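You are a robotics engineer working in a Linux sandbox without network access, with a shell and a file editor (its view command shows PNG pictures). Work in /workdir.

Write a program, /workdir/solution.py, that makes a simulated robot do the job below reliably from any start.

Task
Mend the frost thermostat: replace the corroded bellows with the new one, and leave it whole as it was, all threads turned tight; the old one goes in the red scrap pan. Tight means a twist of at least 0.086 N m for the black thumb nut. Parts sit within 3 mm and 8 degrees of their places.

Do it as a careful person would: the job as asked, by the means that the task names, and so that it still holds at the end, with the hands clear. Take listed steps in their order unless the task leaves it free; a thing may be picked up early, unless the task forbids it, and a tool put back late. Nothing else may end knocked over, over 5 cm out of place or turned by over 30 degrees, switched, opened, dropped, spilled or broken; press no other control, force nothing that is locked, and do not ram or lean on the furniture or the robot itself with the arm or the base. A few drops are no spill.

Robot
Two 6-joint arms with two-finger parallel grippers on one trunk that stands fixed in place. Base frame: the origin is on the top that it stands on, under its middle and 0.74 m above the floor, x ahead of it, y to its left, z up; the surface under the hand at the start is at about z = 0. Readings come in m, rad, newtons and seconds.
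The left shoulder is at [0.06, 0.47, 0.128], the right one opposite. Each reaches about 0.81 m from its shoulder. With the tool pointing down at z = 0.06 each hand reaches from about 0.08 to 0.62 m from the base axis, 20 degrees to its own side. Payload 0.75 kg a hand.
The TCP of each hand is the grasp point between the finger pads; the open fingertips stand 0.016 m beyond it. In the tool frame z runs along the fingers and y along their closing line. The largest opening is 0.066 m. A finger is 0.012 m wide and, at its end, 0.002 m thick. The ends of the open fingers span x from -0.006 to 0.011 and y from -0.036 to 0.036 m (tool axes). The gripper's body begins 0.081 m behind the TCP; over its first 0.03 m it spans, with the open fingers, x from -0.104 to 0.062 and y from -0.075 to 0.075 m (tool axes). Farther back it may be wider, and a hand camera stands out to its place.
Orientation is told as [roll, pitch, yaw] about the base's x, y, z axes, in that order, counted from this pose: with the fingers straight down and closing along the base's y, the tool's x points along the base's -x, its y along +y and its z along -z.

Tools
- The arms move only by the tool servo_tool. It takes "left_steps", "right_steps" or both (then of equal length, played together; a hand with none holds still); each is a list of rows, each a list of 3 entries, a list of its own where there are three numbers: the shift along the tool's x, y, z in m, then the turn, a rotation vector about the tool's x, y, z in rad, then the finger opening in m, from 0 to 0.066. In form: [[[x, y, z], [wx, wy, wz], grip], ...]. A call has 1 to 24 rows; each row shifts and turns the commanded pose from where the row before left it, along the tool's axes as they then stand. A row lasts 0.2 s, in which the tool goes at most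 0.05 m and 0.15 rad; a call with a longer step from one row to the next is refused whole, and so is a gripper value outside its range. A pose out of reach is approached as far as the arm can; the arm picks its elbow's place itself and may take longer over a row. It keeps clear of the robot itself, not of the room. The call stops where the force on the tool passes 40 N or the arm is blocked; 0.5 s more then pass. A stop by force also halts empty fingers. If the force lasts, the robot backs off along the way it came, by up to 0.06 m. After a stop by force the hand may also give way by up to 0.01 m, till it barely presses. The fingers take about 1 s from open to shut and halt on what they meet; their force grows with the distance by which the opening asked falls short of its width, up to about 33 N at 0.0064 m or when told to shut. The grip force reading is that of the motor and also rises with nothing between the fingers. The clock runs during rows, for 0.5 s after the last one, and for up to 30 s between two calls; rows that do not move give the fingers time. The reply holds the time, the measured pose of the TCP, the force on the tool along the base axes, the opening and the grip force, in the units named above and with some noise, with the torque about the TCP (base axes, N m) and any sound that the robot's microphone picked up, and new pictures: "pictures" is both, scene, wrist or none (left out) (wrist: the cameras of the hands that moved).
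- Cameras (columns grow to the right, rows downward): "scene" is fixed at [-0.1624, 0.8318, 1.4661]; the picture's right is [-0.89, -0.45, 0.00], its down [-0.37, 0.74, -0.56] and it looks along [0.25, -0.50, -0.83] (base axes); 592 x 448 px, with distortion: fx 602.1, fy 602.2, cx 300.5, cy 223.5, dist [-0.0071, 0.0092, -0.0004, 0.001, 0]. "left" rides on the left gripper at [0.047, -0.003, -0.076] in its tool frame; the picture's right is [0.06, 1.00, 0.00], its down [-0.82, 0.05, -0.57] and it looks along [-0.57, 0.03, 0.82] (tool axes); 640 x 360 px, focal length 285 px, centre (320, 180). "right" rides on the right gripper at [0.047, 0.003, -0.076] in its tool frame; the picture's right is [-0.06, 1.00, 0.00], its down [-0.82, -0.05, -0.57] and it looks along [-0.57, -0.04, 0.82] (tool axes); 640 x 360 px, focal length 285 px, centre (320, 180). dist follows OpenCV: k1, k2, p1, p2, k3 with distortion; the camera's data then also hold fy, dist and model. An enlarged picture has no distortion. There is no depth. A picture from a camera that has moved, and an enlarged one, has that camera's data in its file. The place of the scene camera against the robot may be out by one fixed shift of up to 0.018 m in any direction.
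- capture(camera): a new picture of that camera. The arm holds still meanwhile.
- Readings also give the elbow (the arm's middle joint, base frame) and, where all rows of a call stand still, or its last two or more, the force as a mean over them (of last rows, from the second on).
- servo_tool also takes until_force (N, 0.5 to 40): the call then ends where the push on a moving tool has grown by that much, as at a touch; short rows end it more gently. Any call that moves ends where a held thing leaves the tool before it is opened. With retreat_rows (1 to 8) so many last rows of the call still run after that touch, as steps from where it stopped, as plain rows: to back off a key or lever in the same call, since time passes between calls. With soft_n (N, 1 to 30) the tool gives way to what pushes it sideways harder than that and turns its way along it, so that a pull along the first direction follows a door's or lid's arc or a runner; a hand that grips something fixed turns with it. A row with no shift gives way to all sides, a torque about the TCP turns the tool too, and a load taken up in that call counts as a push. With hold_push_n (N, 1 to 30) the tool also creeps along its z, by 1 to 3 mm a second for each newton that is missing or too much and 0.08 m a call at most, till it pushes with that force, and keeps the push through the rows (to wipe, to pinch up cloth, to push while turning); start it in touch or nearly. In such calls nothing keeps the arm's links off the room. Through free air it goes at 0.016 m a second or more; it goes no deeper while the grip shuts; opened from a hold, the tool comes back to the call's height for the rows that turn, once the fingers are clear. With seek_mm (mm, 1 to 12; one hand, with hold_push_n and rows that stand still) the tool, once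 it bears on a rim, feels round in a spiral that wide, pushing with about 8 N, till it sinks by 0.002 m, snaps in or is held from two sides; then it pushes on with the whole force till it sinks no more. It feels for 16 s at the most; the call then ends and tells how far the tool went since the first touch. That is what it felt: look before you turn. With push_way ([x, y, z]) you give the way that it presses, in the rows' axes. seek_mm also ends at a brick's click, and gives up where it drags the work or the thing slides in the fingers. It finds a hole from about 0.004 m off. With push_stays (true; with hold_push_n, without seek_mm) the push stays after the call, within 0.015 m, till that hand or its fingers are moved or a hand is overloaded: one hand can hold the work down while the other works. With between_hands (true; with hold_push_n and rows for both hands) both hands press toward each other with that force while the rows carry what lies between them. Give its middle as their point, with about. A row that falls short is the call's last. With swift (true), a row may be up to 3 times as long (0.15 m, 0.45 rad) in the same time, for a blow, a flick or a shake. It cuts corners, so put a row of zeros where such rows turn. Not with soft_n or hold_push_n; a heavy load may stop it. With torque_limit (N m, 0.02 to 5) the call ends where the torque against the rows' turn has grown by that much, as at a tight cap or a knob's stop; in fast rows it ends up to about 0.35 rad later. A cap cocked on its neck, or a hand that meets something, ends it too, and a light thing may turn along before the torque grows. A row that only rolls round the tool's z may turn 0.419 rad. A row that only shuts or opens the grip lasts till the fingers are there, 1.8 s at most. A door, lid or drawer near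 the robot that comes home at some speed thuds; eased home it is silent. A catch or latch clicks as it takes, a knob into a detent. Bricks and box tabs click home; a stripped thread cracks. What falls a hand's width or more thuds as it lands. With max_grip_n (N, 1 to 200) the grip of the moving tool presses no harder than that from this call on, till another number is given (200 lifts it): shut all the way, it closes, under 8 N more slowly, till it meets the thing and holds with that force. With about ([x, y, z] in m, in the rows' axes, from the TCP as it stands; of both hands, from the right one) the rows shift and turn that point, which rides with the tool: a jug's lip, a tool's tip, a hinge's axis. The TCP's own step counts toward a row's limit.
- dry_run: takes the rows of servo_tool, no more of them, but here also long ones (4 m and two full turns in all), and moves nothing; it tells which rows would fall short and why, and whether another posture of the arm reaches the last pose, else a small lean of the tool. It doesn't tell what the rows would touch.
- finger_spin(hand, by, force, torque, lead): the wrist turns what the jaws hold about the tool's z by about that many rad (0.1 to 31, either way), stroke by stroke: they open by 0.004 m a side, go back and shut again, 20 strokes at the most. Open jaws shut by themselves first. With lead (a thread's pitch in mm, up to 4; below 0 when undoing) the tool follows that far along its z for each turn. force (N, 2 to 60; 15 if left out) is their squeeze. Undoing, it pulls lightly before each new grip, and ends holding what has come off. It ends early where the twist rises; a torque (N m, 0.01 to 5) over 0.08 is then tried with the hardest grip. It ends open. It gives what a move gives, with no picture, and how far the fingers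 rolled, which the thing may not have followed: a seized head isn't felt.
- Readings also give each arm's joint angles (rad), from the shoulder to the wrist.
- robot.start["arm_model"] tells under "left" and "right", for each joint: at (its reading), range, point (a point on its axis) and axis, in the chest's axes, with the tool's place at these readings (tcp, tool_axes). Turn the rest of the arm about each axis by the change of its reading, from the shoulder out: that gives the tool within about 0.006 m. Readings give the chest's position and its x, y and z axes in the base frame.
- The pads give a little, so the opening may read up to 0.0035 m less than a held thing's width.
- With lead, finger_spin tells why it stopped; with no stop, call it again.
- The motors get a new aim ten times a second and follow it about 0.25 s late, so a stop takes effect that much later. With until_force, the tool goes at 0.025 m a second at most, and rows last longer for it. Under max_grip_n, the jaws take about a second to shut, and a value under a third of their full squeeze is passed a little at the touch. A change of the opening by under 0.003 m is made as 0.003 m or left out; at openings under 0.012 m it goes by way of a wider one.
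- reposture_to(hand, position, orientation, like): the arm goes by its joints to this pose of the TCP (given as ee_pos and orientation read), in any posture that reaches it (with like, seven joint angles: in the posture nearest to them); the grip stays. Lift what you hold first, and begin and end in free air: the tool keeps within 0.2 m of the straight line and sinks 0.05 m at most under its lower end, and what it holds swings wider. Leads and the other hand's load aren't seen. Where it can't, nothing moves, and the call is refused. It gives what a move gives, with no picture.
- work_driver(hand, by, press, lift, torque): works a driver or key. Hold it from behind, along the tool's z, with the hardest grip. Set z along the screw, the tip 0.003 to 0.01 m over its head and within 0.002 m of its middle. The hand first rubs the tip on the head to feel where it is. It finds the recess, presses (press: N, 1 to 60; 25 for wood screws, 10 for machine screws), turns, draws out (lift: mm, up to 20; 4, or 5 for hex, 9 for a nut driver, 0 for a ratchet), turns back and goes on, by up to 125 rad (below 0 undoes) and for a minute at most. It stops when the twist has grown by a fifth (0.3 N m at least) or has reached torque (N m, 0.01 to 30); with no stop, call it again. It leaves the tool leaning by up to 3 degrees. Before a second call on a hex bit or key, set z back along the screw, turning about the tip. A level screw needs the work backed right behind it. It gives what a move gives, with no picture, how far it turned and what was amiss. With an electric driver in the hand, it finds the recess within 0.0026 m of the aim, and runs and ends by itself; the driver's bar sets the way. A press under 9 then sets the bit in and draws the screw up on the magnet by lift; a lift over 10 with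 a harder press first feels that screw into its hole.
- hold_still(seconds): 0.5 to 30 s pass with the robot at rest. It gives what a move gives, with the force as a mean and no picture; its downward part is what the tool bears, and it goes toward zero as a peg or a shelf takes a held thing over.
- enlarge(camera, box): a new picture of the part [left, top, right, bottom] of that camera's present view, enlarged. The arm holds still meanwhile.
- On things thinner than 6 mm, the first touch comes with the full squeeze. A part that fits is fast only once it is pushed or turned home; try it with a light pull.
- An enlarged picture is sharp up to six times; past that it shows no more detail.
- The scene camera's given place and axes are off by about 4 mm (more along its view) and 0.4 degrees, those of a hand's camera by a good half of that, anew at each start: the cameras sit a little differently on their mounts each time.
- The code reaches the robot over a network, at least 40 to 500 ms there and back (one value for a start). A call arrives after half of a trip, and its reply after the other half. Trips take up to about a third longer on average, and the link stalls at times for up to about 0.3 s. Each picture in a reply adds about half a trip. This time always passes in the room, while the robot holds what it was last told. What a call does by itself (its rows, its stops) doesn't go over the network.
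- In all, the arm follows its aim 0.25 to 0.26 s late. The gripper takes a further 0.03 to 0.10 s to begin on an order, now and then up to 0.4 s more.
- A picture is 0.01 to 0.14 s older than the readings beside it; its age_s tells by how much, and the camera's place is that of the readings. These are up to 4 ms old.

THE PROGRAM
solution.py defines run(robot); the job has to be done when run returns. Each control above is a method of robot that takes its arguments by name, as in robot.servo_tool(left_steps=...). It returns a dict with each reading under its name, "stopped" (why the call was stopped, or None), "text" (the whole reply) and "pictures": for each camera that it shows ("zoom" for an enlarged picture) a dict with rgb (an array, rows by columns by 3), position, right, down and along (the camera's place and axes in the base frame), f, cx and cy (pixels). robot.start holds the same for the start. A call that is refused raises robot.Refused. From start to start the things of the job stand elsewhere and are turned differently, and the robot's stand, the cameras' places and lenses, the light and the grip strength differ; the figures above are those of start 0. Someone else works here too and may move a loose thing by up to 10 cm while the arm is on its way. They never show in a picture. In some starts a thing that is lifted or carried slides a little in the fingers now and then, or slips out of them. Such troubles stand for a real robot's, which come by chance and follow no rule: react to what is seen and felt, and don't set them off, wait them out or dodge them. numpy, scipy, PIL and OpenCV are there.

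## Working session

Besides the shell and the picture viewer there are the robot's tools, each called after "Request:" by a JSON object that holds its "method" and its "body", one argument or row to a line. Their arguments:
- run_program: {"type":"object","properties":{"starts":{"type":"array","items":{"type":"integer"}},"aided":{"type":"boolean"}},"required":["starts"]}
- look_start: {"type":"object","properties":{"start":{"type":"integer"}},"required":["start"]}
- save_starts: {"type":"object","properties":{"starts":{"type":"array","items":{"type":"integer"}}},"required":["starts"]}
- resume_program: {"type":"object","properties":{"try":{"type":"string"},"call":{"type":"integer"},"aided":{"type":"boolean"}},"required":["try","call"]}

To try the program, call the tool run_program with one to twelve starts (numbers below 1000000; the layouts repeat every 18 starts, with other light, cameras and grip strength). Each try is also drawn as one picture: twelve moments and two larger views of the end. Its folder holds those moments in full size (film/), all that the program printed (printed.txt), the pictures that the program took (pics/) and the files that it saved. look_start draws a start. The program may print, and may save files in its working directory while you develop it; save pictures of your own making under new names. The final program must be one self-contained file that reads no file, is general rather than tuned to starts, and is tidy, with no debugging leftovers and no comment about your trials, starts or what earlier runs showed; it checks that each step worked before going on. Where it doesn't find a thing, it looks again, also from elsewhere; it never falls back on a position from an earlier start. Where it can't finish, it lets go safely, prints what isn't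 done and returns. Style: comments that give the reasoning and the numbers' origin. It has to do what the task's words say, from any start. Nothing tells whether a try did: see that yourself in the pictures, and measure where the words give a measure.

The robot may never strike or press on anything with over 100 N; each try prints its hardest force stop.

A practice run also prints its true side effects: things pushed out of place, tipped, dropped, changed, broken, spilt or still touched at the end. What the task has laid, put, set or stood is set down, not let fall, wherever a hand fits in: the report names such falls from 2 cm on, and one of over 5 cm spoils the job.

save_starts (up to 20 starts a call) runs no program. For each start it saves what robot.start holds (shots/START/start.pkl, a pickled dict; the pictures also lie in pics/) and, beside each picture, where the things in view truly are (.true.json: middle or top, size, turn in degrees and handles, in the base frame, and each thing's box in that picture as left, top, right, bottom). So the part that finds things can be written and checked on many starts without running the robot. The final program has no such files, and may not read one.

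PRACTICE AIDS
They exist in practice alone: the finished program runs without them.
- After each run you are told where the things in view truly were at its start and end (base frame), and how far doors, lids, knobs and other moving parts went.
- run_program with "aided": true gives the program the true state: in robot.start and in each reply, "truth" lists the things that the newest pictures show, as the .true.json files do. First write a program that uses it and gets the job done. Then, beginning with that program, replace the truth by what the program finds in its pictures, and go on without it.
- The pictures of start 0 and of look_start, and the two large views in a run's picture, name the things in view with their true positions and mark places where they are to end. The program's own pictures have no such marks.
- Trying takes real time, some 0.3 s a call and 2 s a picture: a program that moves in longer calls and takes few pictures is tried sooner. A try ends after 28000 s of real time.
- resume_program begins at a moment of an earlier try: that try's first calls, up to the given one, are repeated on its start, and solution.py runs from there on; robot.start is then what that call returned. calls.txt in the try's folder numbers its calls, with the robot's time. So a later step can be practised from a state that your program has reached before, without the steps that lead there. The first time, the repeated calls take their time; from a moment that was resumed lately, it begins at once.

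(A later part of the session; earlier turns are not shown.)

```bash
cd /workdir; cat src/30_world.py src/45_dial.py
```

```text
# ---------------------------------------------------------------- what is where

def spread(sideways, up, tilt, turn):
    """Standard deviations (mm, mm, degrees, degrees) as a covariance of the six errors of a pose."""
    return np.diag(np.array([sideways * MM, sideways * MM, up * MM, tilt * DEG, tilt * DEG, turn * DEG]) ** 2)


def level(T, doubt):
    """Takes a doubt from level axes to the axes of pose T."""
    A = block_diag(T[:3, :3].T, T[:3, :3].T)
    return A @ doubt @ A.T


STANDING, FITTED, RIGID = spread(0, 0.3, 0.15, 0), spread(0.3, 0.3, 0.4, 0.5), spread(0, 0, 0, 0)
# Between flat pads a thing can slide two ways and pivot one way; tool axes, about the pads' middle.
PLAY, PADS = np.diag(np.array([0.5 * MM, 0.12 * MM, 0.5 * MM, 0.25 * DEG, 0.7 * DEG, 0.3 * DEG]) ** 2), shift(2, 0, 11)
# What the models' own faults leave, however many edges are seen. The rims of trays and cards are easily mixed up.
SHARP, ROUGH = spread(0.12, 0.12, 0.15, 0.15), spread(7, 7, 3, 3)

# The hand, in mm along the tool's axes, measured in pictures. A finger widens and thickens from its tip.
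TIP, TIP_X = 17, (-2.2, 8.1)
HAND = np.array([(x, y, -86, 16) for x in (-8, 10) for y in np.linspace(-62, 62, 7)]            # rail
                + [(30, 0, -88, 16), (48, 0, -88, 17)]                                          # camera
                + [(x, y, -124, 30) for x in (-88, -55) for y in (-8, 8)]                       # bracket
                + [(0, 0, z, 38) for z in (-125, -165, -205)]) * MM


def finger(side, opening):
    """Points on the skin of one finger."""
    return np.array([(x, side * (opening / 2 / MM + y), TIP - 72 * part)
                     for part in (0, 0.08, 0.18, 0.3, 0.45, 0.62, 0.8, 1.0, 1.2)
                     for x in np.linspace(TIP_X[0] - 20 * min(part, 1), TIP_X[1] + 25 * min(part, 1), 3)
                     for y in (0, 2 + 20 * part)]) * MM


def spheres(arm, q, opening):
    """The arm at angles q as rows of x, y, z and radius."""
    T, joints, _ = arm.kin.chain(q + arm.offset)
    skin = np.vstack([finger(side, opening) for side in (-1, 1)])
    links = np.vstack([np.linspace(joints[1], joints[2], 6), np.linspace(joints[2], joints[4], 7)[1:]])
    return np.vstack([np.c_[apply(T, skin), np.zeros(len(skin))], np.c_[apply(T, HAND[:, :3]), HAND[:, 3]],
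                      np.c_[links, [0.06] + [0.045] * 4 + [0.06] + [0.045] * 6]])


def apart(balls, others):
    """The least gap between two arms' spheres, less a margin; the fingers are better known than the rest."""
    radii = balls[:, 3:] + others[:, 3]
    return (cdist(balls[:, :3], others[:, :3]) - radii - np.where(radii > 0, 12, 5) * MM).min()


Fit = namedtuple("Fit", "twist errors learnt detail share")
Guess = namedtuple("Guess", "bonus T doubt picture share", defaults=(0.0,))


class Thing:
    """Something that stands on the table or rides on its parent, which is another thing or an arm."""

    def __init__(self, name, solids=(), grips=(), margin=0.0, clear=0, is_round=False, look_alike=360, home=None, topples=()):
        self.name, self.solids, self.margin, self.is_round = name, solids, margin * MM, is_round
        self.grips, self.grip = grips, grips[0] if grips else None
        self.parent, self.local, self.loose = None, None, True
        self.clear, self.look_alike, self.home = clear, look_alike, home
        if solids:
            self.skin = np.vstack([solid.outline(np.array([0, 0, 9.0]), 8 * MM)[:, :3] for solid in solids])
            self.size, self.extent = np.ptp(self.skin[:, :2], axis=0).max(), np.linalg.norm(self.skin, axis=1).max()
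            self.rests = [np.eye(4)] + [self.resting(rot(np.array(turn) * DEG)) for turn in topples]

    def resting(self, R):
        """Its pose when it is turned by R and rests on the origin."""
        skin = self.skin @ R.T
        return pose(R, -np.r_[(skin.min(0) + skin.max(0))[:2] / 2, skin[:, 2].min()])

    @property
    def T(self):
        return self.local if self.parent is None else self.parent.T @ self.local

    @property
    def root(self):
        """The thing or arm that carries it all."""
        return self if self.parent is None else getattr(self.parent, "root", self.parent)

    def correct(self, error):
        if self.local is not None:
            self.local = twisted(self.local, error)


class World:
    """Keeps the poses of arms, cameras and things in one Kalman filter.

    The hands' readings are some degrees off, so what counts is a thing's pose against the hand, and
    each picture corrects both.
    """

    def __init__(self, robot, things):
        start = robot.start
        self.robot, self.all_things = robot, things
        self.landmark = things[0]        # the parts have their homes on it, and its many edges help any picture that shows it
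        self.arms = [Arm(robot, name, start, start["arm_model"][name]) for name in ("left", "right")]
        self.scene = Thing("scene")
        for arm, other in zip(self.arms, self.arms[::-1]):
            arm.other, arm.camera = other, Thing(arm.name)
        self.nodes = self.arms + [arm.camera for arm in self.arms] + [self.scene] + things
        self.P = np.zeros((6 * len(self.nodes),) * 2)
        # The doubts of cameras and joints follow what the robot's description says of their errors.
        self.put(self.scene, None, Picture(start["pictures"]["scene"]).told, spread(10, 10, 0.4, 0.4))
        for arm in self.arms:
            self.put(arm.camera, arm, inv(arm.T) @ Picture(start["pictures"][arm.name]).told, spread(2, 3.5, 0.25, 0.25))
            self.loosen(arm, np.diag(np.array([0.6, 0.6, 0.6, 1.8, 1.8, 1.8]) * DEG) ** 2)

    @property
    def things(self):
        return [thing for thing in self.all_things if thing.root in self.arms or thing.root.local is not None]

    def family(self, thing):
        return [thing] + [member for child in self.all_things if child.parent is thing for member in self.family(child)]

    def slot(self, node):
        return slice(6 * self.nodes.index(node), 6 * self.nodes.index(node) + 6)

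    def loosen(self, node, doubt):
        self.P[self.slot(node), self.slot(node)] += doubt

    def put(self, thing, parent, local, doubt):
        thing.parent, thing.local = parent, local
        self.P[self.slot(thing)] = self.P[:, self.slot(thing)] = 0
        self.loosen(thing, doubt)

    def slope(self, node):
        """How the errors of all poses and joints add up to a twist of this node along its own axes."""
        slope = np.zeros((6, len(self.P)))
        if node in self.arms:
            T, J = node.kin.jacobian(node.q + node.offset)
            slope[:, self.slot(node)] = block_diag(T[:3, :3].T, T[:3, :3].T) @ J
            return slope
        slope[:, self.slot(node)] = np.eye(6)
        return slope if node.parent is None else slope + adjoint(inv(node.local)) @ self.slope(node.parent)

    def picture(self, camera, zoom_on=None):
        """A new picture with the arms masked out; enlarged on the given points, if any."""
        C, arm = inv(camera.T), camera.parent
        if zoom_on is None:
            picture = Picture(self.robot.capture(camera=camera.name)["pictures"][camera.name])
        else:
            whole = Picture(self.robot.start["pictures"][camera.name])
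            at = whole.pixels(apply(C, zoom_on))
            half = whole.size / 2 * np.clip(((np.ptp(at, axis=0) + 40) / whole.size).max(), 0.3, 0.99)
            middle = np.clip((at.min(0) + at.max(0)) / 2, half, whole.size - half)
            window = [int(edge) for edge in np.r_[middle - half, middle + half]]
            picture = Picture(self.robot.enlarge(camera=camera.name, box=window)["pictures"]["zoom"])
        picture.camera = camera
        for other in self.arms:
            hulls = [apply(other.T, finger(side, other.width)[:, None] + CUBE * [2.5, 1.5, 2] * MM).reshape(-1, 3) for side in (-1, 1)]
            if other is not arm:
                hulls += [ball[:3] + CUBE * (0.8 * ball[3] + 5 * MM) for ball in spheres(other, other.q, other.width) if ball[3]]
            for hull in hulls:
                if apply(C, hull)[:, 2].min() > 0:
                    picture.hide(apply(C, hull))
        if arm:
            # The gears give with posture and load, so the joints' offsets wander as the arm moves.
            turned = np.abs(arm.q - arm.seen_at)
            wander = 0.02 + 0.06 * min(norm(turned[:5]), 1) + 0.08 * np.minimum(10 * turned, 1) * [0.3, 0.3, 0.3, 1, 1, 1.5]
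            self.loosen(arm, np.diag(wander * DEG) ** 2)
            arm.seen_at = arm.q
        return picture

    def fit(self, picture, group, unseen=0.3):
        """Fit a group of things to the picture, and work out what that would tell of all poses."""
        C, others = picture.camera.T, [thing for thing in self.things if thing not in group]
        G = np.vstack([self.slope(thing) - adjoint(inv(thing.T) @ C) @ self.slope(picture.camera) for thing in group])
        # Distance is judged by size, and sizes are known to some thousandths.
        depth = np.concatenate([np.r_[0.004 * (inv(thing.T) @ C)[:3, 3], 0, 0, 0] for thing in group])
        gain = self.P @ G.T
        doubt = G @ gain + np.outer(depth, depth) + block_diag(*[ROUGH if thing.margin else SHARP for thing in group])
        shapes = [(lit(thing.solids, thing.T), inv(C) @ thing.T) for thing in group + others]
        twist, information, detail, share = track(picture, shapes, len(group), doubt, unseen)
        learnt = gain @ np.linalg.solve(np.eye(len(doubt)) + information @ doubt, information) @ gain.T
        return Fit(twist, gain @ np.linalg.solve(doubt, twist), learnt, detail, share)

    def observe(self, picture, group, need=0.6, unseen=0.3):
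        """Learn from the picture if it agrees well enough with a group of things. Tells if it does."""
        for again in (True, False):
            fit = self.fit(picture, group, unseen)
            self.share = fit.share  # DEV
            if fit.share < need:
                return False
            for node in self.nodes:
                node.correct(fit.errors[self.slot(node)])
            # A large correction is only roughly linear: fit once more from there.
            if not again or norm(fit.twist[:3]) < 4 * MM and norm(fit.twist[3:6]) < 2 * DEG:
                self.P -= (fit.learnt + fit.learnt.T) / 2
                return True

    def ground(self, thing):
        """The shapes on which a part may come to lie."""
        return [(other.solids, other.T) for other in self.things if thing.home is not None and other is not thing and other.root not in self.arms]

    def candidates(self, thing, pictures, centre, radius, rest=np.eye(4), allowed=lambda places: True):
        """The spots where the colours of these pictures together would have a thing lie in this resting pose, as (fit, spot)."""
        family = self.family(thing)
        shapes = [(lit(member.solids, rest), rest @ self.within(thing, member)) for member in family]
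        size = np.ptp(np.vstack([apply(T, member.skin) for member, (_, T) in zip(family, shapes)])[:, :2], axis=0).max()
        turns = 24 if not thing.is_round else 1 if abs(rest[2, 2]) > 0.99 else 12
        return vote([(picture, picture.camera.T) for picture in pictures], shapes, size, centre, radius, self.ground(thing), turns, allowed)

    def within(self, thing, member):
        return np.eye(4) if member is thing else self.within(thing, member.parent) @ member.local

    def guesses(self, thing, picture, centre, radius, fallen, last):
        """Poses that a thing may have in a picture, with a bonus for the likely ones."""
        for twin in self.things:
            if twin.solids is thing.solids and twin is not thing:
                picture.hide(apply(inv(picture.camera.T) @ twin.T, 1.2 * twin.skin))
        if fallen:
            yield Guess(0.1, last, level(last, STANDING + spread(4, 0, 0, 4)), picture)
        if fallen and thing.home is not None:
            yield Guess(0.1, raised(self.landmark.T @ thing.home, 2), spread(2, 4, 3, 3), picture)
        for rest in thing.rests if fallen else thing.rests[:1]:
            lying = abs(rest[2, 2]) < 0.99
            slack = (0.05 + 0.07 * lying * thing.is_round) * thing.size / MM
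            for order, (fit, spot) in enumerate(self.candidates(thing, [picture], centre, radius, rest)):
                doubt = level(rest, STANDING + spread(slack, min(0.4 * spot[2, 3] / MM, 3), 0, 4 + 5 * lying))
                # Colours tell little of which way round a thing stands; its edges do.
                for turn in range(0, 360, 30 if lying and thing.is_round else thing.look_alike) if fit > 0.4 - 0.1 * fallen else ():
                    T = spot @ flat(0, 0, turn * DEG) @ rest
                    # Where they do not either, it is likeliest to have turned least.
                    yield Guess(0.2 * fit + (0.01 * np.cos(yaw_of(inv(last) @ T)) if fallen else 0), T, doubt, picture)
                if fallen and fit > 0.3 and order < 2:
                    for T in self.leaning(thing, spot, rest):
                        yield Guess(0.2 * fit - 0.08 - 2 * T[2, 3], T, level(T, spread(0.1 * thing.size / MM, 3, 9, 9)), picture)

    def leaning(self, thing, spot, rest):
        """Tilted poses near a spot in which a part would rest against something."""
        ground = self.ground(thing)
        for bearing in np.arange(8) * np.pi / 4 if ground else ():
            for tilt in (17, 40):
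                T = spot @ thing.resting(rot(tilt * DEG * rot([0, 0, bearing])[:, 0]) @ rest[:3, :3])
                skin = apply(T, thing.skin)
                # Where the colours put it is rough, so it may lie on the table as well as on what is under that place.
                for height in {0.0, round(float((surface(ground, skin[:, :2])[0].clip(0) - skin[:, 2]).max() + spot[2, 3]), 2)}:
                    lift = shift(z=(height - spot[2, 3]) / MM)
                    if -8 * MM < min(solid.distance(apply(inv(S) @ lift, skin)).min() for solids, S in ground for solid in solids) < 6 * MM:
                        yield lift @ T

    def rank(self, thing, guesses, detail):
        """Fit a thing from each guess, and keep the best few unlike results. The faint edges count with the weight `detail`."""
        fits, best, marks = [], [], thing.size * np.vstack([np.zeros(3), np.eye(3)[2 * thing.is_round:]])
        for guess in guesses:
            self.put(thing, None, guess.T, guess.doubt)
            fit = self.fit(guess.picture, self.family(thing))
            fits.append((fit.share + detail * fit.detail + guess.bonus,
                         guess._replace(T=twisted(guess.T, fit.errors[self.slot(thing)]), share=fit.share)))
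        for _, guess in sorted(fits, key=lambda fit: -fit[0]):
            if len(best) < 8 and all(np.abs(apply(guess.T, marks) - apply(other.T, marks)).max() > 0.15 * thing.size for other in best):
                best.append(guess)
        print("     rank", thing.name, " | ".join("%.2f %.2f b%.2f t%.0f %s" % (s, g.share, g.bonus, tilt_of(g.T) / DEG, F(g.T[:3, 3] / MM, 0)) for s, g in sorted(fits, key=lambda entry: -entry[0]) if any(g is b for b in best[:3])), len(fits)) if best and best[0].share > 0.5 else 0  # DEV
        return best

    def locate(self, thing, pictures, centre, radius, fallen=False, enlarge=False):
        """Search the pictures for a thing within radius of centre. An enlarged picture can bear out a weak find."""
        before, last = (thing.parent, thing.local, STANDING), thing.T
        guesses = self.rank(thing, [guess for picture in pictures for guess in self.guesses(thing, picture, centre, radius, fallen, last)], 0.1)
        guesses = self.rank(thing, guesses, 0.1)
        if enlarge and guesses and guesses[0].share > 0.47:
            close = self.picture(guesses[0].picture.camera, apply(guesses[0].T, thing.skin))
            rivals = [guess for guess in guesses if guess.share > 0.4 and norm((guess.T - guesses[0].T)[:3, 3]) < thing.size]
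            guesses = self.rank(thing, [guess._replace(picture=close) for guess in rivals], 0.6)
        if guesses and guesses[0].share > (0.68 if enlarge else 0.72):
            # The picture is to tell where the thing is, and not where the camera is.
            _, T, doubt, picture, _ = guesses[0]
            self.put(thing, None, T, doubt + level(T, spread(2 if enlarge else 25, 0, 0, 2 if enlarge else 4)))
            if self.observe(picture, self.family(thing)):
                return True
        self.put(thing, *before)
        return False


# ---------------------------------------------------------------- the knob's setting

class Dial:
    """The figures on the knob's skirt, unrolled to a row for each radius and a column for each degree.

    The knob fits on any way round and turns a little in each grip; the figures tell how far it has turned.
    """

    SKIRT = np.array([[(radius * np.cos(turn), radius * np.sin(turn), 2.2) for turn in np.arange(360) * DEG]
                      for radius in np.linspace(16.5, 21, 10)]) * MM

    def __init__(self):
        self.total, self.weight = np.zeros((2, *self.SKIRT.shape[:2]))
        self.reach = 29      # degrees; under half the figures' spacing, as long as the knob has not been lost

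    def unroll(self, picture, knob, things):
        """How much lighter than its surroundings each point of the skirt is, and how many pixels a mm shows there."""
        C = inv(picture.camera.T)
        seen = apply(C @ knob.T, self.SKIRT)
        at = picture.pixels(seen)
        depth = cast([(thing.solids, C @ thing.T) for thing in things], picture.rays(at.reshape(-1, 2)))[0].reshape(at.shape[:2])
        visible = minimum_filter(picture.shows(at) & (depth > seen[..., 2] - 1 * MM) & (seen[..., 2] > 0), (3, 9), mode=("nearest", "wrap"))
        light = cv2.remap(picture.tone[..., 0], np.float32(at), None, cv2.INTER_LINEAR)
        return white_tophat(light, (1, 29), mode="wrap"), visible * picture.f * MM / np.linalg.norm(seen, axis=-1)

    def learn(self, *view):
        marks, sharpness = self.unroll(*view)
        self.total, self.weight = self.total + marks * sharpness ** 3, self.weight + sharpness ** 3

    def read(self, *view):
        """By what angle the knob is turned from how it was thought to be; 0 if the picture does not tell."""
        marks, sharpness = self.unroll(*view)
        known, turns, fits = self.total / (self.weight + 1e-9), np.arange(-self.reach, self.reach), []
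        for turn in turns:
            both = (sharpness > 1) & (np.roll(self.weight, turn, 1) > 0)
            a, b = marks[both], np.roll(known, turn, 1)[both]
            # Few points can agree by chance, and a small turn is likelier than a large one.
            fits.append(np.corrcoef(a, b)[0, 1] * len(a) / (len(a) + 100) - 0.06 * min(abs(turn) / 40, 1) if len(a) > 300 else 0)
        print("   dial", turns[np.argmax(fits)], "%.2f" % max(fits), "%.2f" % max(f for f, t in zip(fits, turns) if abs(wrap(t - turns[np.argmax(fits)], 360)) > 15), int((sharpness > 1).sum()))  # DEV
        return turns[np.argmax(fits)] * DEG if max(fits) > 0.45 else 0.0
```

```bash
cd /workdir; cat src/40_plan.py
```

```text
# ---------------------------------------------------------------- where a hand can go

def hand_turn(azimuth, tilt):
    """The camera looks towards azimuth; a positive tilt points the fingers that way too."""
    return rot([0, 0, azimuth]) @ rot([0, -tilt, 0]) @ FINGERS_DOWN


class Grip:
    """How a part is taken by two sides: the fingertips end `low` mm above its origin and come from `rise` mm higher.

    A part that has toppled is taken from wherever the hand can come, with the pads `middle` mm above its origin.
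    """

    def __init__(self, width, low, rise, force, azimuths=range(0, 360, 15), tilts=(0, 12, 24, 36, -12), places=(0,), pad=2.5, middle=None):
        self.width, self.rise, self.force, self.poses, self.steep = width * MM, rise, force, [], []
        self.opening, self.give, self.centre = min((width + 15) * MM, OPEN), 0.0, 0.0
        for azimuth in azimuths:
            for tilt in tilts:
                for x in places:
                    R = hand_turn(azimuth * DEG, tilt * DEG)
                    place = [x, 0, 0] - R @ [pad, 0, 11]
                    place[2] = low - min(R[2] @ [corner, 0, TIP] for corner in TIP_X)
                    # An upright hand in the middle of the part holds it best.
                    self.poses.append(((tilt / 30) ** 2 + ((x - places[0]) / 15) ** 2, pose(R, place * MM)))
            for tilt in (*range(52, 181, 13), *range(-52, -180, -13)) if middle else ():
                R = hand_turn(azimuth * DEG, tilt * DEG)
                self.steep.append((3 + abs(tilt) / 8, pose(R, ([0, 0, middle] - R @ [3, 0, TIP - 1.5 - width / 5 * abs(R[2, 0])]) * MM)))

    def by_faces(self, centre, turns=range(0, 360, 15)):
        """Turn it into a grip for a part that lies on its side: across its thickness, whose middle is `centre` mm above its origin."""
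        self.centre = centre * MM
        self.poses = [(cost, flat(0, 0, turn * DEG, self.centre) @ pose(rot([np.pi / 2, 0, 0])) @ G) for turn in turns for cost, G in self.poses]
        return self

    @cached_property
    def narrow(self):
        """The same for a part that lies close to something: barely open, also off its middle or higher up, and with less margin."""
        grip = copy(self)
        grip.opening, grip.give = self.width + 6 * MM, 4 * MM
        grip.poses, grip.steep = ([(cost + abs(x) / 4 + back / 4, G @ shift(x, 0, -back)) for cost, G in poses for x in (0, 3, -3) for back in backs]
                                  for poses, backs in ((self.poses, (0, self.width / MM / 6)), (self.steep, (0,))))
        return grip


class Planner(World):
    def __init__(self, robot, things):
        super().__init__(robot, things)
        for arm in self.arms:
            # An idle hand waits beside its own foot, higher than anything on the table. From there it can look all round.
            x, y, _ = arm.kin.points[1]
            arm.lookouts = [arm.reach(pose(hand_turn(-np.sign(y) * azimuth * DEG, tilt * DEG), (x + 0.14, y - np.sign(y) * 0.13, 0.33)))
                            for azimuth, tilt in ((75, 15), (80, 36), (30, 30), (80, -5), (125, 25))]
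            arm.rest = arm.lookouts[0]
            arm.resting = spheres(arm, arm.rest, OPEN)
        self.under_hands = [arm.T[:2, 3] for arm in self.arms]

    def gaps(self, arm, angles, opening, loaded=False, planning=False):
        """The arm's least gap at any of these angles: to the table, to the other arm and to each thing, less their margins.

        A plan may count on the other arm going to rest first, unless that holds something.
        """
        balls = [spheres(arm, q, opening) for q in angles]
        for thing in self.things:
            if loaded and thing.root is arm:
                skin = apply(inv(arm.T) @ thing.T, thing.skin)
                balls += [np.c_[apply(arm.kin.forward(q + arm.offset), skin), np.zeros(len(skin))] for q in angles]
        balls = np.vstack(balls)
        centres, radii = balls[:, :3], balls[:, 3]
        other = arm.other.resting if planning and arm.other.opening > 0 else spheres(arm.other, arm.other.q, arm.other.width)
        gaps = [(centres[:, 2] - radii).min(), apart(balls, other)]
        for thing in self.things:
            local = apply(inv(thing.T), centres)
            near = (np.linalg.norm(local, axis=1) - radii < thing.extent + 0.04) & (thing.root is not arm)
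            gaps.append(min((solid.distance(local[near]) - radii[near]).min(initial=1) for solid in thing.solids) - thing.margin
                        if near.any() else 1)
        return np.array(gaps)

    def strain(self, arm, T, opening, rise, give=0.0):
        """How awkward it is to come down on pose T from `rise` mm above: about 0 to 3, or inf if it cannot be done."""
        angles = [arm.reach(raised(T, rise)) if T[2, 2] < -0.65 else None]
        angles += [None if angles[0] is None else arm.reach(T)]
        if angles[1] is None or abs(angles[0][5] - angles[1][5]) > 1:
            return np.inf
        gaps = self.gaps(arm, angles + [np.mean(angles, 0)], opening, planning=True)
        if (gaps + np.minimum([0, 0] + [thing.margin for thing in self.things], give)).min() < 0:
            return np.inf
        stretch, q = norm(arm.kin.to_wrist(raised(T, rise))), angles[1]
        return (0.7 * (np.maximum(1 - gaps / (15 * MM), 0) ** 2).sum() + (max(stretch - 0.5, 0) / 0.1) ** 3
                + np.log1p((T[2, 1] / 0.15) ** 2) + 0.3 * q[3] ** 2 + (q[5] / 3) ** 4 + 0.03 * q[5] ** 2 + 2 * max(0.9 - q[4], 0))

    def holds(self, thing, grip, arms=None):
        """The workable ways to take a thing where it is, best first, as (cost, arm, hand pose on the thing)."""
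        poses = grip.poses + (grip.steep if tilt_of(thing.T) > 20 * DEG else [])
        ways = [(cost + self.strain(arm, thing.T @ G, grip.opening, grip.rise, grip.give), arm, G)
                for arm in arms or self.arms for cost, G in poses]
        return sorted((way for way in ways if way[0] < np.inf), key=lambda way: way[0])

    def two_holds(self, lower, upper, grip, pull, spare):
        """The best way to hold the lower thing with one hand and then bring the other down on the upper: cost, arm and both poses.

        The hands are to pull the lower thing up against the upper with `pull` newtons. For that the soft joints must
        aim centimetres beyond, and the robot takes no aims at which its hands would meet: these should keep `spare` apart.
        """
        def stages(arm, T, width, force):
            q = arm.reach(T)
            return [spheres(arm, q, width)] + [spheres(arm, arm.loaded(q, [0, 0, part * force]), width) for part in (0.3, 0.65, 1)]

        best = (np.inf, None, None, None)
        for arm in self.arms:
            seconds = [(cost, G, np.vstack([spheres(second, second.reach(raised(upper.T @ G, mm)), grip.opening) for mm in (0, grip.rise)]),
                        stages(second, upper.T @ G, grip.width, -pull)) for cost, second, G in self.holds(upper, grip, [arm.other])]
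            for first_cost, _, H in self.holds(lower, lower.grip, [arm]):
                first = stages(arm, lower.T @ H, lower.grip.width, pull)
                for cost, G, coming, second in seconds:
                    room = apart(coming, first[0]) if first_cost + cost < best[0] else 0
                    if room > 0:
                        lack = max(spare - min(map(apart, first, second)), 0)
                        cost += first_cost + 3 * max(1 - room / (12 * MM), 0) ** 2 + (lack / (10 * MM)) ** 2
                        best = min(best, (cost, arm, H, G), key=lambda way: way[0])
        return best

    def roll_range(self, arm, T, opening):
        """The longest clear stretch of the last joint's turn (clockwise) with the hand upright at T, as its two ends."""
        q = arm.reach(T)
        best, run = [], []
        for roll in np.linspace(*(arm.kin.limits[5] + [0.25, -0.25]), 35) if q is not None else ():
            clear = self.gaps(arm, [np.r_[q[:5], arm.kin.roll_sign * roll]], opening, planning=True).min() >= 0
            run = run + [roll] if clear else []
            best = max(best, run, key=len)
        return (best[0], best[-1]) if best else (0.0, 0.0)

    def best_goal(self, arm, grip, G, goals):
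        """The cost and the pose of the best of these goals for a thing that is held by G."""
        return min(((self.strain(arm, goal @ G, grip.opening, grip.rise), goal) for goal in goals), key=lambda way: way[0])

    def room_at(self, thing, T):
        """The gap that a thing would leave to the others if it stood on the table at T."""
        points = apply(T, thing.skin[::1 + len(thing.skin) // 60] * [1, 1, 0] + [0, 0, 5 * MM])
        return min((solid.distance(apply(inv(other.T), points)).min() - other.margin for other in self.things
                    if other.root not in self.arms and other not in self.family(thing)
                    and norm(other.T[:2, 3] - T[:2, 3]) < other.extent + thing.size + 0.05 for solid in other.solids), default=1)

    def free_spots(self, thing, near, room):
        """Places on the bare table for a thing, nearest first, with room for fingers round it."""
        # It is certain that there is table only under the hands at the start, under what stands on it, and between these.
        feet = [apply(other.T, other.skin)[:, :2] for other in self.things if other.parent is None]
        hull = cv2.convexHull(np.float32(np.vstack(feet + self.under_hands + [arm.kin.points[1, :2] + 0.07 * CUBE[:, :2] for arm in self.arms])))
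        line = np.arange(-0.36, 0.361, 0.015)
        spots = np.stack(np.meshgrid(line, line), -1).reshape(-1, 2)
        for spot in spots[np.argsort(np.hypot(*spots.T))] + near:
            if (cv2.pointPolygonTest(hull, tuple(spot), True) > 0.25 * thing.size
                    and all(norm(spot - arm.kin.points[1, :2]) > 0.14 + thing.size / 2 for arm in self.arms)):
                for turn in (0,) if thing.is_round else (0, 45, -45, 90, -90):
                    T = flat(*spot, yaw_of(thing.T) + turn * DEG)
                    if self.room_at(thing, T) > room:
                        yield T

    def route(self, arm, goal):
        """Angles that lead up, across and down to the goal angles, as low as is clear: what slips then falls least."""
        def at_level(q, level):
            T = arm.kin.forward(q + arm.offset)
            T[2, 3] = max(T[2, 3], level)
            way = arm.kin.to_wrist(T)
            T[:2, 3] -= way[:2] * max(0, 1 - np.sqrt(max(STRETCH ** 2 - way[2] ** 2, 0)) / norm(way[:2]))
            return arm.angles_for(T, q)

        def gaps(*stations):
            angles = [q for a, b in zip(stations, stations[1:])
                      for q in np.linspace(a, b, 2 + int((np.abs(b - a) * [30, 30, 25, 12, 12, 7]).max()))]
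            return self.gaps(arm, angles, max(arm.width, arm.opening), True)

        # Margins already cover the tall things; over the rest keep room for the sag of the arm.
        least = np.minimum(np.minimum(gaps(arm.q, arm.q), gaps(goal, goal)), 0) - 1 * MM
        tall = np.array([False, True] + [thing.margin > 5 * MM for thing in self.things])

        def over(start, end, detour, give):
            tight = least - give * tall
            roomy = np.where(tall, tight, 13 * MM)
            for level in (0, 0.05, 0.07, 0.09, 0.11, 0.135, 0.16, 0.2, 0.25, 0.32):
                a, b = at_level(start, level), at_level(end, level)
                if (gaps(arm.q, start, a) >= tight).all() and (gaps(b, end, goal) >= tight).all():
                    middles = [[], [np.r_[a[:5], b[5]]], [np.r_[b[:5], a[5]]]]
                    if detour:
                        middles = [[np.r_[(part * arm.rest + (1 - part) * q)[:5], roll] for q in (a, b)]
                                   for part in (0.25, 0.6, 1.0) for roll in ((a[5] + b[5]) / 2, a[5], b[5])]
                    yield from ([start, a, *middle, b, end] for middle in middles if (gaps(a, *middle, b) >= roomy).all())

        def sidesteps(q):
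            """Where something hangs over the hand, it has to go sideways first; its own side is the likeliest."""
            T = arm.kin.forward(q + arm.offset)
            home = -arm.kin.to_wrist(T) * [1, 1, 0]
            return [arm.angles_for(pose(None, rot([0, 0, turn * DEG]) @ home * 0.07 / norm(home) + [0, 0, 8 * MM]) @ T, q)
                    for turn in (0, 50, -50, 100, -100)]

        ends = [(arm.q, goal)] + [pair for a, b in zip(sidesteps(arm.q), sidesteps(goal)) for pair in ((a, goal), (arm.q, b), (a, b))]
        # A hand that is hemmed in may use up half of the margins.
        for give, (start, end), detour in product((0, 5 * MM), ends, (False, True)):
            for stations in over(start, end, detour, give):
                return [q for q, before in zip(stations, [arm.q] + stations) if min(norm(q - before), norm(q - goal)) > 0.02] + [goal]
        raise Trouble("there is no clear way for the %s arm" % arm.name)

    def viewpoints(self, arm, point, distance):
        """Angles from which the hand's camera has the point well in view, beyond the fingers; best first."""
        views = []
        for tilt in (0, 20, 40):
            for azimuth in range(0, 360, 30):
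                R = hand_turn(azimuth * DEG, tilt * DEG)
                T = pose(R, point - R @ (arm.camera.local[:3, 3] + distance * rot([0, -16 * DEG, 0])[:, 2]))
                views.append((self.strain(arm, T, OPEN, 1) + tilt / 30, T))
        return [(cost, T) for cost, T in sorted(views, key=lambda view: view[0]) if cost < np.inf]
```

```bash
cd /workdir; cat src/50_skills.py
```

```text
# ---------------------------------------------------------------- looking, taking and putting

LEAN = 40 * DEG          # a hand that leans further than this when it puts something down comes too near the table


class Worker(Planner):
    def __init__(self, robot, things):
        super().__init__(robot, things)
        self.lost, self.tries = [], 0

    def load(self, arm):
        return next((thing for thing in self.all_things if thing.parent is arm), None)

    def stand(self, thing, doubt, height=0.0):
        """Take a thing to stand upright under where it was last known."""
        self.put(thing, None, flat(*thing.T[:2, 3], yaw_of(thing.T), height), STANDING + doubt)

    def miss(self, thing):
        """Note that a thing has to be searched for. Returns the trouble to raise."""
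        self.lost += [thing] * (thing not in self.lost)
        return Trouble("the %s is not where it was" % thing.name)

    def check_hold(self, arm):
        thing = self.load(arm)
        if thing and arm.width < arm.hold.width - 4 * MM:
            self.stand(thing, spread(20, 0, 0, 20))
            raise self.miss(thing)

    def travel(self, arm, angles, opening=None):
        if angles is None:
            raise Trouble("the %s arm cannot reach that far" % arm.name)
        opening = arm.opening if opening is None else opening
        if self.gaps(arm, [arm.q], opening).min() > 0:       # or else the fingers would strike something, and must wait
            arm.opening = opening
        for again in range(3):
            if arm.astray:
                arm.resync()
            arm.stride(*self.route(arm, angles), speed=0.12 if self.load(arm) else 0.2, dwell=2)
            self.check_hold(arm)
            # Friction and weight do not explain this much lag or ease.
            arm.astray |= np.abs(arm.q - angles).max() > 3 * DEG or not again and np.abs(arm.ease - SAG).max() > 1.45 * DEG
            if not arm.astray:
                arm.opening = opening
                return
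        raise Trouble("the %s arm is held up on its way" % arm.name)

    def retire(self, arm):
        if arm.opening > 0 and np.abs(arm.q - arm.rest).max() > 4 * DEG:
            self.travel(arm, arm.rest)

    def rise(self, arm, mm, speed=0.03):
        start = arm.T
        arm.stride(*[arm.angles_for(raised(start, part)) for part in np.linspace(0, mm, 2 + int(abs(mm) / 25))[1:]], speed=speed, dwell=2)
        self.check_hold(arm)

    # ---- looking

    def play_of(self, thing):
        A = adjoint(inv(thing.local) @ PADS)
        return A @ PLAY @ A.T

    def look(self, arm, thing):
        """Look at a thing with all that it is part of, and at what the hand holds."""
        picture, root, load = self.picture(arm.camera), thing.root, self.load(arm)
        for other in self.things:
            if other.parent is None and other.loose:
                self.loosen(other, level(other.T, spread(0.3, 0, 0, 0.3)))
        if load:
            self.loosen(load, 0.2 * self.play_of(load))
            self.confirm(picture, load, 40 * self.play_of(load), 0.5)
        if root is not self.landmark:
            self.observe(picture, self.family(self.landmark), 0.65)
        if root is not arm and not self.confirm(picture, root, level(root.T, spread(6, 0, 0, 5))):
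            raise self.miss(root)
        return picture

    def confirm(self, picture, thing, slack, need=0.6):
        """Does the picture fit with the thing being where it was thought to be, or within slack of that?"""
        if self.observe(picture, self.family(thing), unseen=0.8):
            return True
        self.loosen(thing, slack)
        # A jolt may have cocked the loose parts on it.
        return (self.observe(picture, self.family(thing), need, unseen=0.8)
                or thing is self.landmark and self.observe(picture, [thing], 0.75))

    def bring_camera(self, point, distance):
        """Move the empty hand that can do so best to where it sees a point. Returns that arm, if there is one."""
        views = [(cost, arm, T) for arm in self.arms if arm.opening > 0 for cost, T in self.viewpoints(arm, point, distance)[:2]]
        for _, arm, T in sorted(views, key=lambda view: view[0]):
            with suppress(Trouble):
                self.retire(arm.other)
                self.travel(arm, arm.reach(T), OPEN)
                return arm
        return None

    def search(self, thing, centre, radii, fallen=False):
        """Look for a thing from where the cameras are and then from other places, in ever wider circles."""
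        def cameras(radius):
            yield min((arm.camera for arm in self.arms), key=lambda camera: norm(camera.T[:2, 3] - centre))
            for ring in (0, 0.6 * radius):
                for bearing in np.arange(0, 2 * np.pi, np.pi / 3) if ring else (0,):
                    arm = self.bring_camera(np.r_[centre + ring * np.array([np.cos(bearing), np.sin(bearing)]), 0], 0.26)
                    if arm:
                        yield arm.camera
                yield self.scene
        return any(self.locate(thing, [self.picture(camera)], centre, radius, fallen, enlarge=True)
                   for radius in radii for camera in cameras(radius))

    def find_again(self, thing):
        """What was moved by someone else lies within 10 cm; what has fallen may have rolled further."""
        return self.search(thing, thing.T[:2, 3], (0.14, 0.3), fallen=True)

    def review(self):
        """See whether each loose thing is still where it was."""
        for thing in self.things:
            arm = thing.parent is None and thing.loose and thing.margin < 5 * MM and self.bring_camera(thing.T[:3, 3], 0.24)
            if arm and not self.confirm(self.picture(arm.camera), thing, level(thing.T, spread(6, 0, 0, 5))):
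                self.miss(thing)

    # ---- taking

    def hover(self, arm, thing, G, grip):
        """Bring the open hand over the place where it will hold a thing."""
        self.retire(arm.other)
        for _ in range(4):
            self.travel(arm, arm.reach(raised(thing.T @ G, grip.rise)), grip.opening)
            self.look(arm, thing)
            off = gap(arm.T, raised(thing.T @ G, grip.rise))
            print("   hover", off[:3] / MM, off[3:] / DEG, arm.ease / DEG)  # DEV
            if norm(off[:3]) < 6 * MM and norm(off[3:]) < 3 * DEG:
                return

    def reach_round(self, arm, thing, G, grip):
        self.hover(arm, thing, G, grip)
        arm.settle(raised(thing.T @ G, grip.rise), 1.2, 2)
        arm.stride(*[arm.angles_for(raised(thing.T @ G, mm)) for mm in (grip.rise / 2, 2)], speed=0.04)
        arm.settle(thing.T @ G, 0.8, 3, free=False)

    def shut_on(self, arm, thing, grip):
        arm.hold = grip
        arm.grip(0, max_grip_n=grip.force)
        self.loosen(thing.root, spread(0.7, 0, 0, 1))
        print("   shut", thing.name, "%.4f" % arm.width)  # DEV
        if abs(arm.width - grip.width) > 3 * MM:
            trouble = self.miss(thing.root)
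            raise self.miss(thing) if thing.is_round and arm.width < 8 * MM else trouble     # a small part may have fallen off

    def leave(self, arm):
        """Stop pressing, open the hand, and draw it up and off unless the other one is in the way."""
        arm.push([0, 0, -2])
        arm.opening = arm.hold.opening
        if arm.hold.centre:      # a finger may lie under the part, and would tip it over again
            arm.stride(arm.angles_for(arm.T @ shift(z=-20)), speed=0.03)
        if self.gaps(arm, [arm.angles_for(raised(arm.T, arm.hold.rise))], arm.opening)[1] > -8 * MM:
            self.rise(arm, arm.hold.rise, 0.06)
        else:
            arm.push([0, 0, 0])

    def take(self, arm, thing):
        """From now on the thing rides with the hand; the fingers have centred it and set it square between them."""
        held = inv(arm.T) @ thing.T
        closing = held[1, :3]
        square = closing * [1, 1, 0] / norm(closing[:2]) if thing.is_round and not arm.hold.centre else np.round(closing)
        held[:3, :3], held[1, 3] = held[:3, :3] @ rot(np.cross(square, closing)), -square[2] * arm.hold.centre
        self.put(thing, arm, held, RIGID)
        self.lost = [other for other in self.lost if other is not thing]
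        self.loosen(thing, 2 * self.play_of(thing))

    def choose_hold(self, thing, grip, goals=()):
        """The arm and the hand's pose that suit a thing best where it is, and one of the goals too if that can be."""
        ways = self.holds(thing, grip)
        best = (np.inf, *ways[0][1:]) if ways else (np.inf, None, None)
        for cost, arm, G in ways if goals else ():
            if cost < best[0] - 0.3:
                best = min(best, (cost + self.best_goal(arm, grip, G, goals)[0], arm, G), key=lambda way: way[0])
        return best[1:]

    def grasp(self, thing, goals=()):
        for grip in () if thing in self.lost else thing.grips + [grip.narrow for grip in thing.grips]:
            arm, G = self.choose_hold(thing, grip, goals)
            if arm:
                self.reach_round(arm, thing, G, grip)
                self.shut_on(arm, thing, grip)
                return arm
        self.miss(thing)
        raise Hidden("no hand can get at the %s" % thing.name)

    def pick(self, thing, goals=()):
        arm = self.grasp(thing, goals)
        height = thing.clear if thing.T[2, 3] > 8 * MM else 15
        self.take(arm, thing)
        self.rise(arm, height)

    def fetch(self, thing, goals):
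        """Get a thing into a hand that can take it to one of the goals. Returns that arm and that goal."""
        for _ in range(4):
            if thing.parent not in self.arms:
                self.pick(thing, goals)
            arm = thing.parent
            cost, goal = self.best_goal(arm, arm.hold, inv(thing.local), goals)
            if cost < np.inf:
                return arm, goal
            self.park(arm, goal[:2, 3])      # for the other hand, or for another hold
        raise Trouble("no hand can take the %s to its place" % thing.name)

    # ---- putting down

    def set_down(self, arm, goal, floor=0.0):
        """Stand the held thing on the table or in a tray. The hand aims a little too low; the soft joints give."""
        thing = self.load(arm)
        self.travel(arm, arm.reach(raised(goal @ inv(thing.local), 18)))
        self.look(arm, thing)
        arm.stride(*[arm.angles_for(raised(goal @ inv(thing.local), mm)) for mm in (6, -5)], speed=0.025, free=False)
        self.check_hold(arm)
        print("     lower ->", (inv(goal) @ thing.T)[:3, 3] / MM, rotvec((inv(goal) @ thing.T)[:3, :3]) / DEG, "F", arm.force)  # DEV
        if (thing.T - goal)[2, 3] > 6 * MM and self.tries < 2:
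            self.rise(arm, 15)
            raise Trouble("something is in the way of the %s" % thing.name)
        self.stand(thing, spread(2, 1, 0, 2), floor)
        self.leave(arm)
        if tilt_of(goal) < 5 * DEG:
            self.look(arm, thing)
        elif not self.find_again(thing):
            raise self.miss(thing)

    def turns(self, thing, goal, step=30):
        return [goal @ flat(0, 0, turn * DEG) for turn in range(0, 360, step if thing.is_round else 360)]

    def parking(self, arm, thing, near):
        """A free spot close by where this hand can put the thing down.

        What was picked up lying is put down as upright as the hand allows, and then rights itself or is taken anew.
        """
        G = inv(thing.local)
        pointing = -G[:3, 2]
        axis, tilt = np.cross(pointing, [0, 0, 1]), np.arccos(np.clip(pointing[2], -1, 1))
        rest = thing.resting(rot(axis / norm(axis) * (tilt - LEAN))) if tilt > LEAN + 9 * DEG else np.eye(4)
        tips = apply(rest @ G, np.vstack([finger(side, arm.hold.opening) for side in (-1, 1)]))
        rest = raised(rest, max(1 - tips[:, 2].min() / MM, 0))
        for room in (30 * MM, 12 * MM):
            best = (np.inf, None)
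            for spot in self.free_spots(thing, near, room):
                distance = norm(spot[:2, 3] - near) / 0.04
                if distance > best[0] - 0.3 - 3 * bool(arm.hold.centre):
                    break
                if norm(arm.kin.to_wrist(raised(spot @ rest @ G, arm.hold.rise))) < STRETCH + 0.15 * thing.is_round * np.sin(min(tilt, LEAN)):
                    cost, goal = self.best_goal(arm, arm.hold, G, [T @ rest for T in self.turns(thing, spot, 90)])
                    best = min(best, (cost + distance, goal), key=lambda way: way[0])
            if best[0] < np.inf:
                return best[1]
        raise Trouble("there is no room to put down the %s" % thing.name)

    def park(self, arm, near):
        self.set_down(arm, self.parking(arm, self.load(arm), near))

    # ---- when something goes wrong

    def attempt(self, step):
        """Do a step. Each one goes on from whatever state it finds, so after trouble it is simply begun again."""
        troubles = []
        while len(troubles) < 8 and sum(isinstance(trouble, Hidden) for trouble in troubles) < 2:
            self.tries = len(troubles)
            try:
                if troubles:
                    self.recover()
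                return step()
            except (Trouble, self.robot.Refused, ValueError) as trouble:
                print("   TROUBLE", trouble if isinstance(trouble, Trouble) else traceback.format_exc())  # DEV
                troubles.append(trouble if isinstance(trouble, Trouble) else Trouble(trouble))
        raise troubles[-1]

    def let_go(self):
        """Find out what the hands still hold, and open those that carry nothing."""
        reply = self.robot.hold_still(seconds=1.5)      # for fingers to shut and for what fell to come to rest
        for arm in self.arms:
            arm.read(reply)
            with suppress(Trouble):
                self.check_hold(arm)
        for arm in sorted(self.arms, key=lambda arm: -arm.T[2, 3]):
            if arm.opening == 0 and not self.load(arm):
                self.leave(arm)
                if arm.other.opening == 0 and not self.load(arm.other):
                    self.retire(arm)

    def recover(self):
        self.let_go()
        if self.tries > 1 and not self.lost:
            self.review()
        self.lost = [thing for thing in self.lost if not self.find_again(thing)]

    def stand_down(self):
        """Put down whatever is held and take the hands out of the way."""
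        if any(arm.opening == 0 for arm in self.arms):
            self.let_go()
        for arm in self.arms:
            if self.load(arm):
                self.park(arm, arm.T[:2, 3])
        for arm in sorted(self.arms, key=lambda arm: -arm.T[2, 3]):
            self.retire(arm)
```

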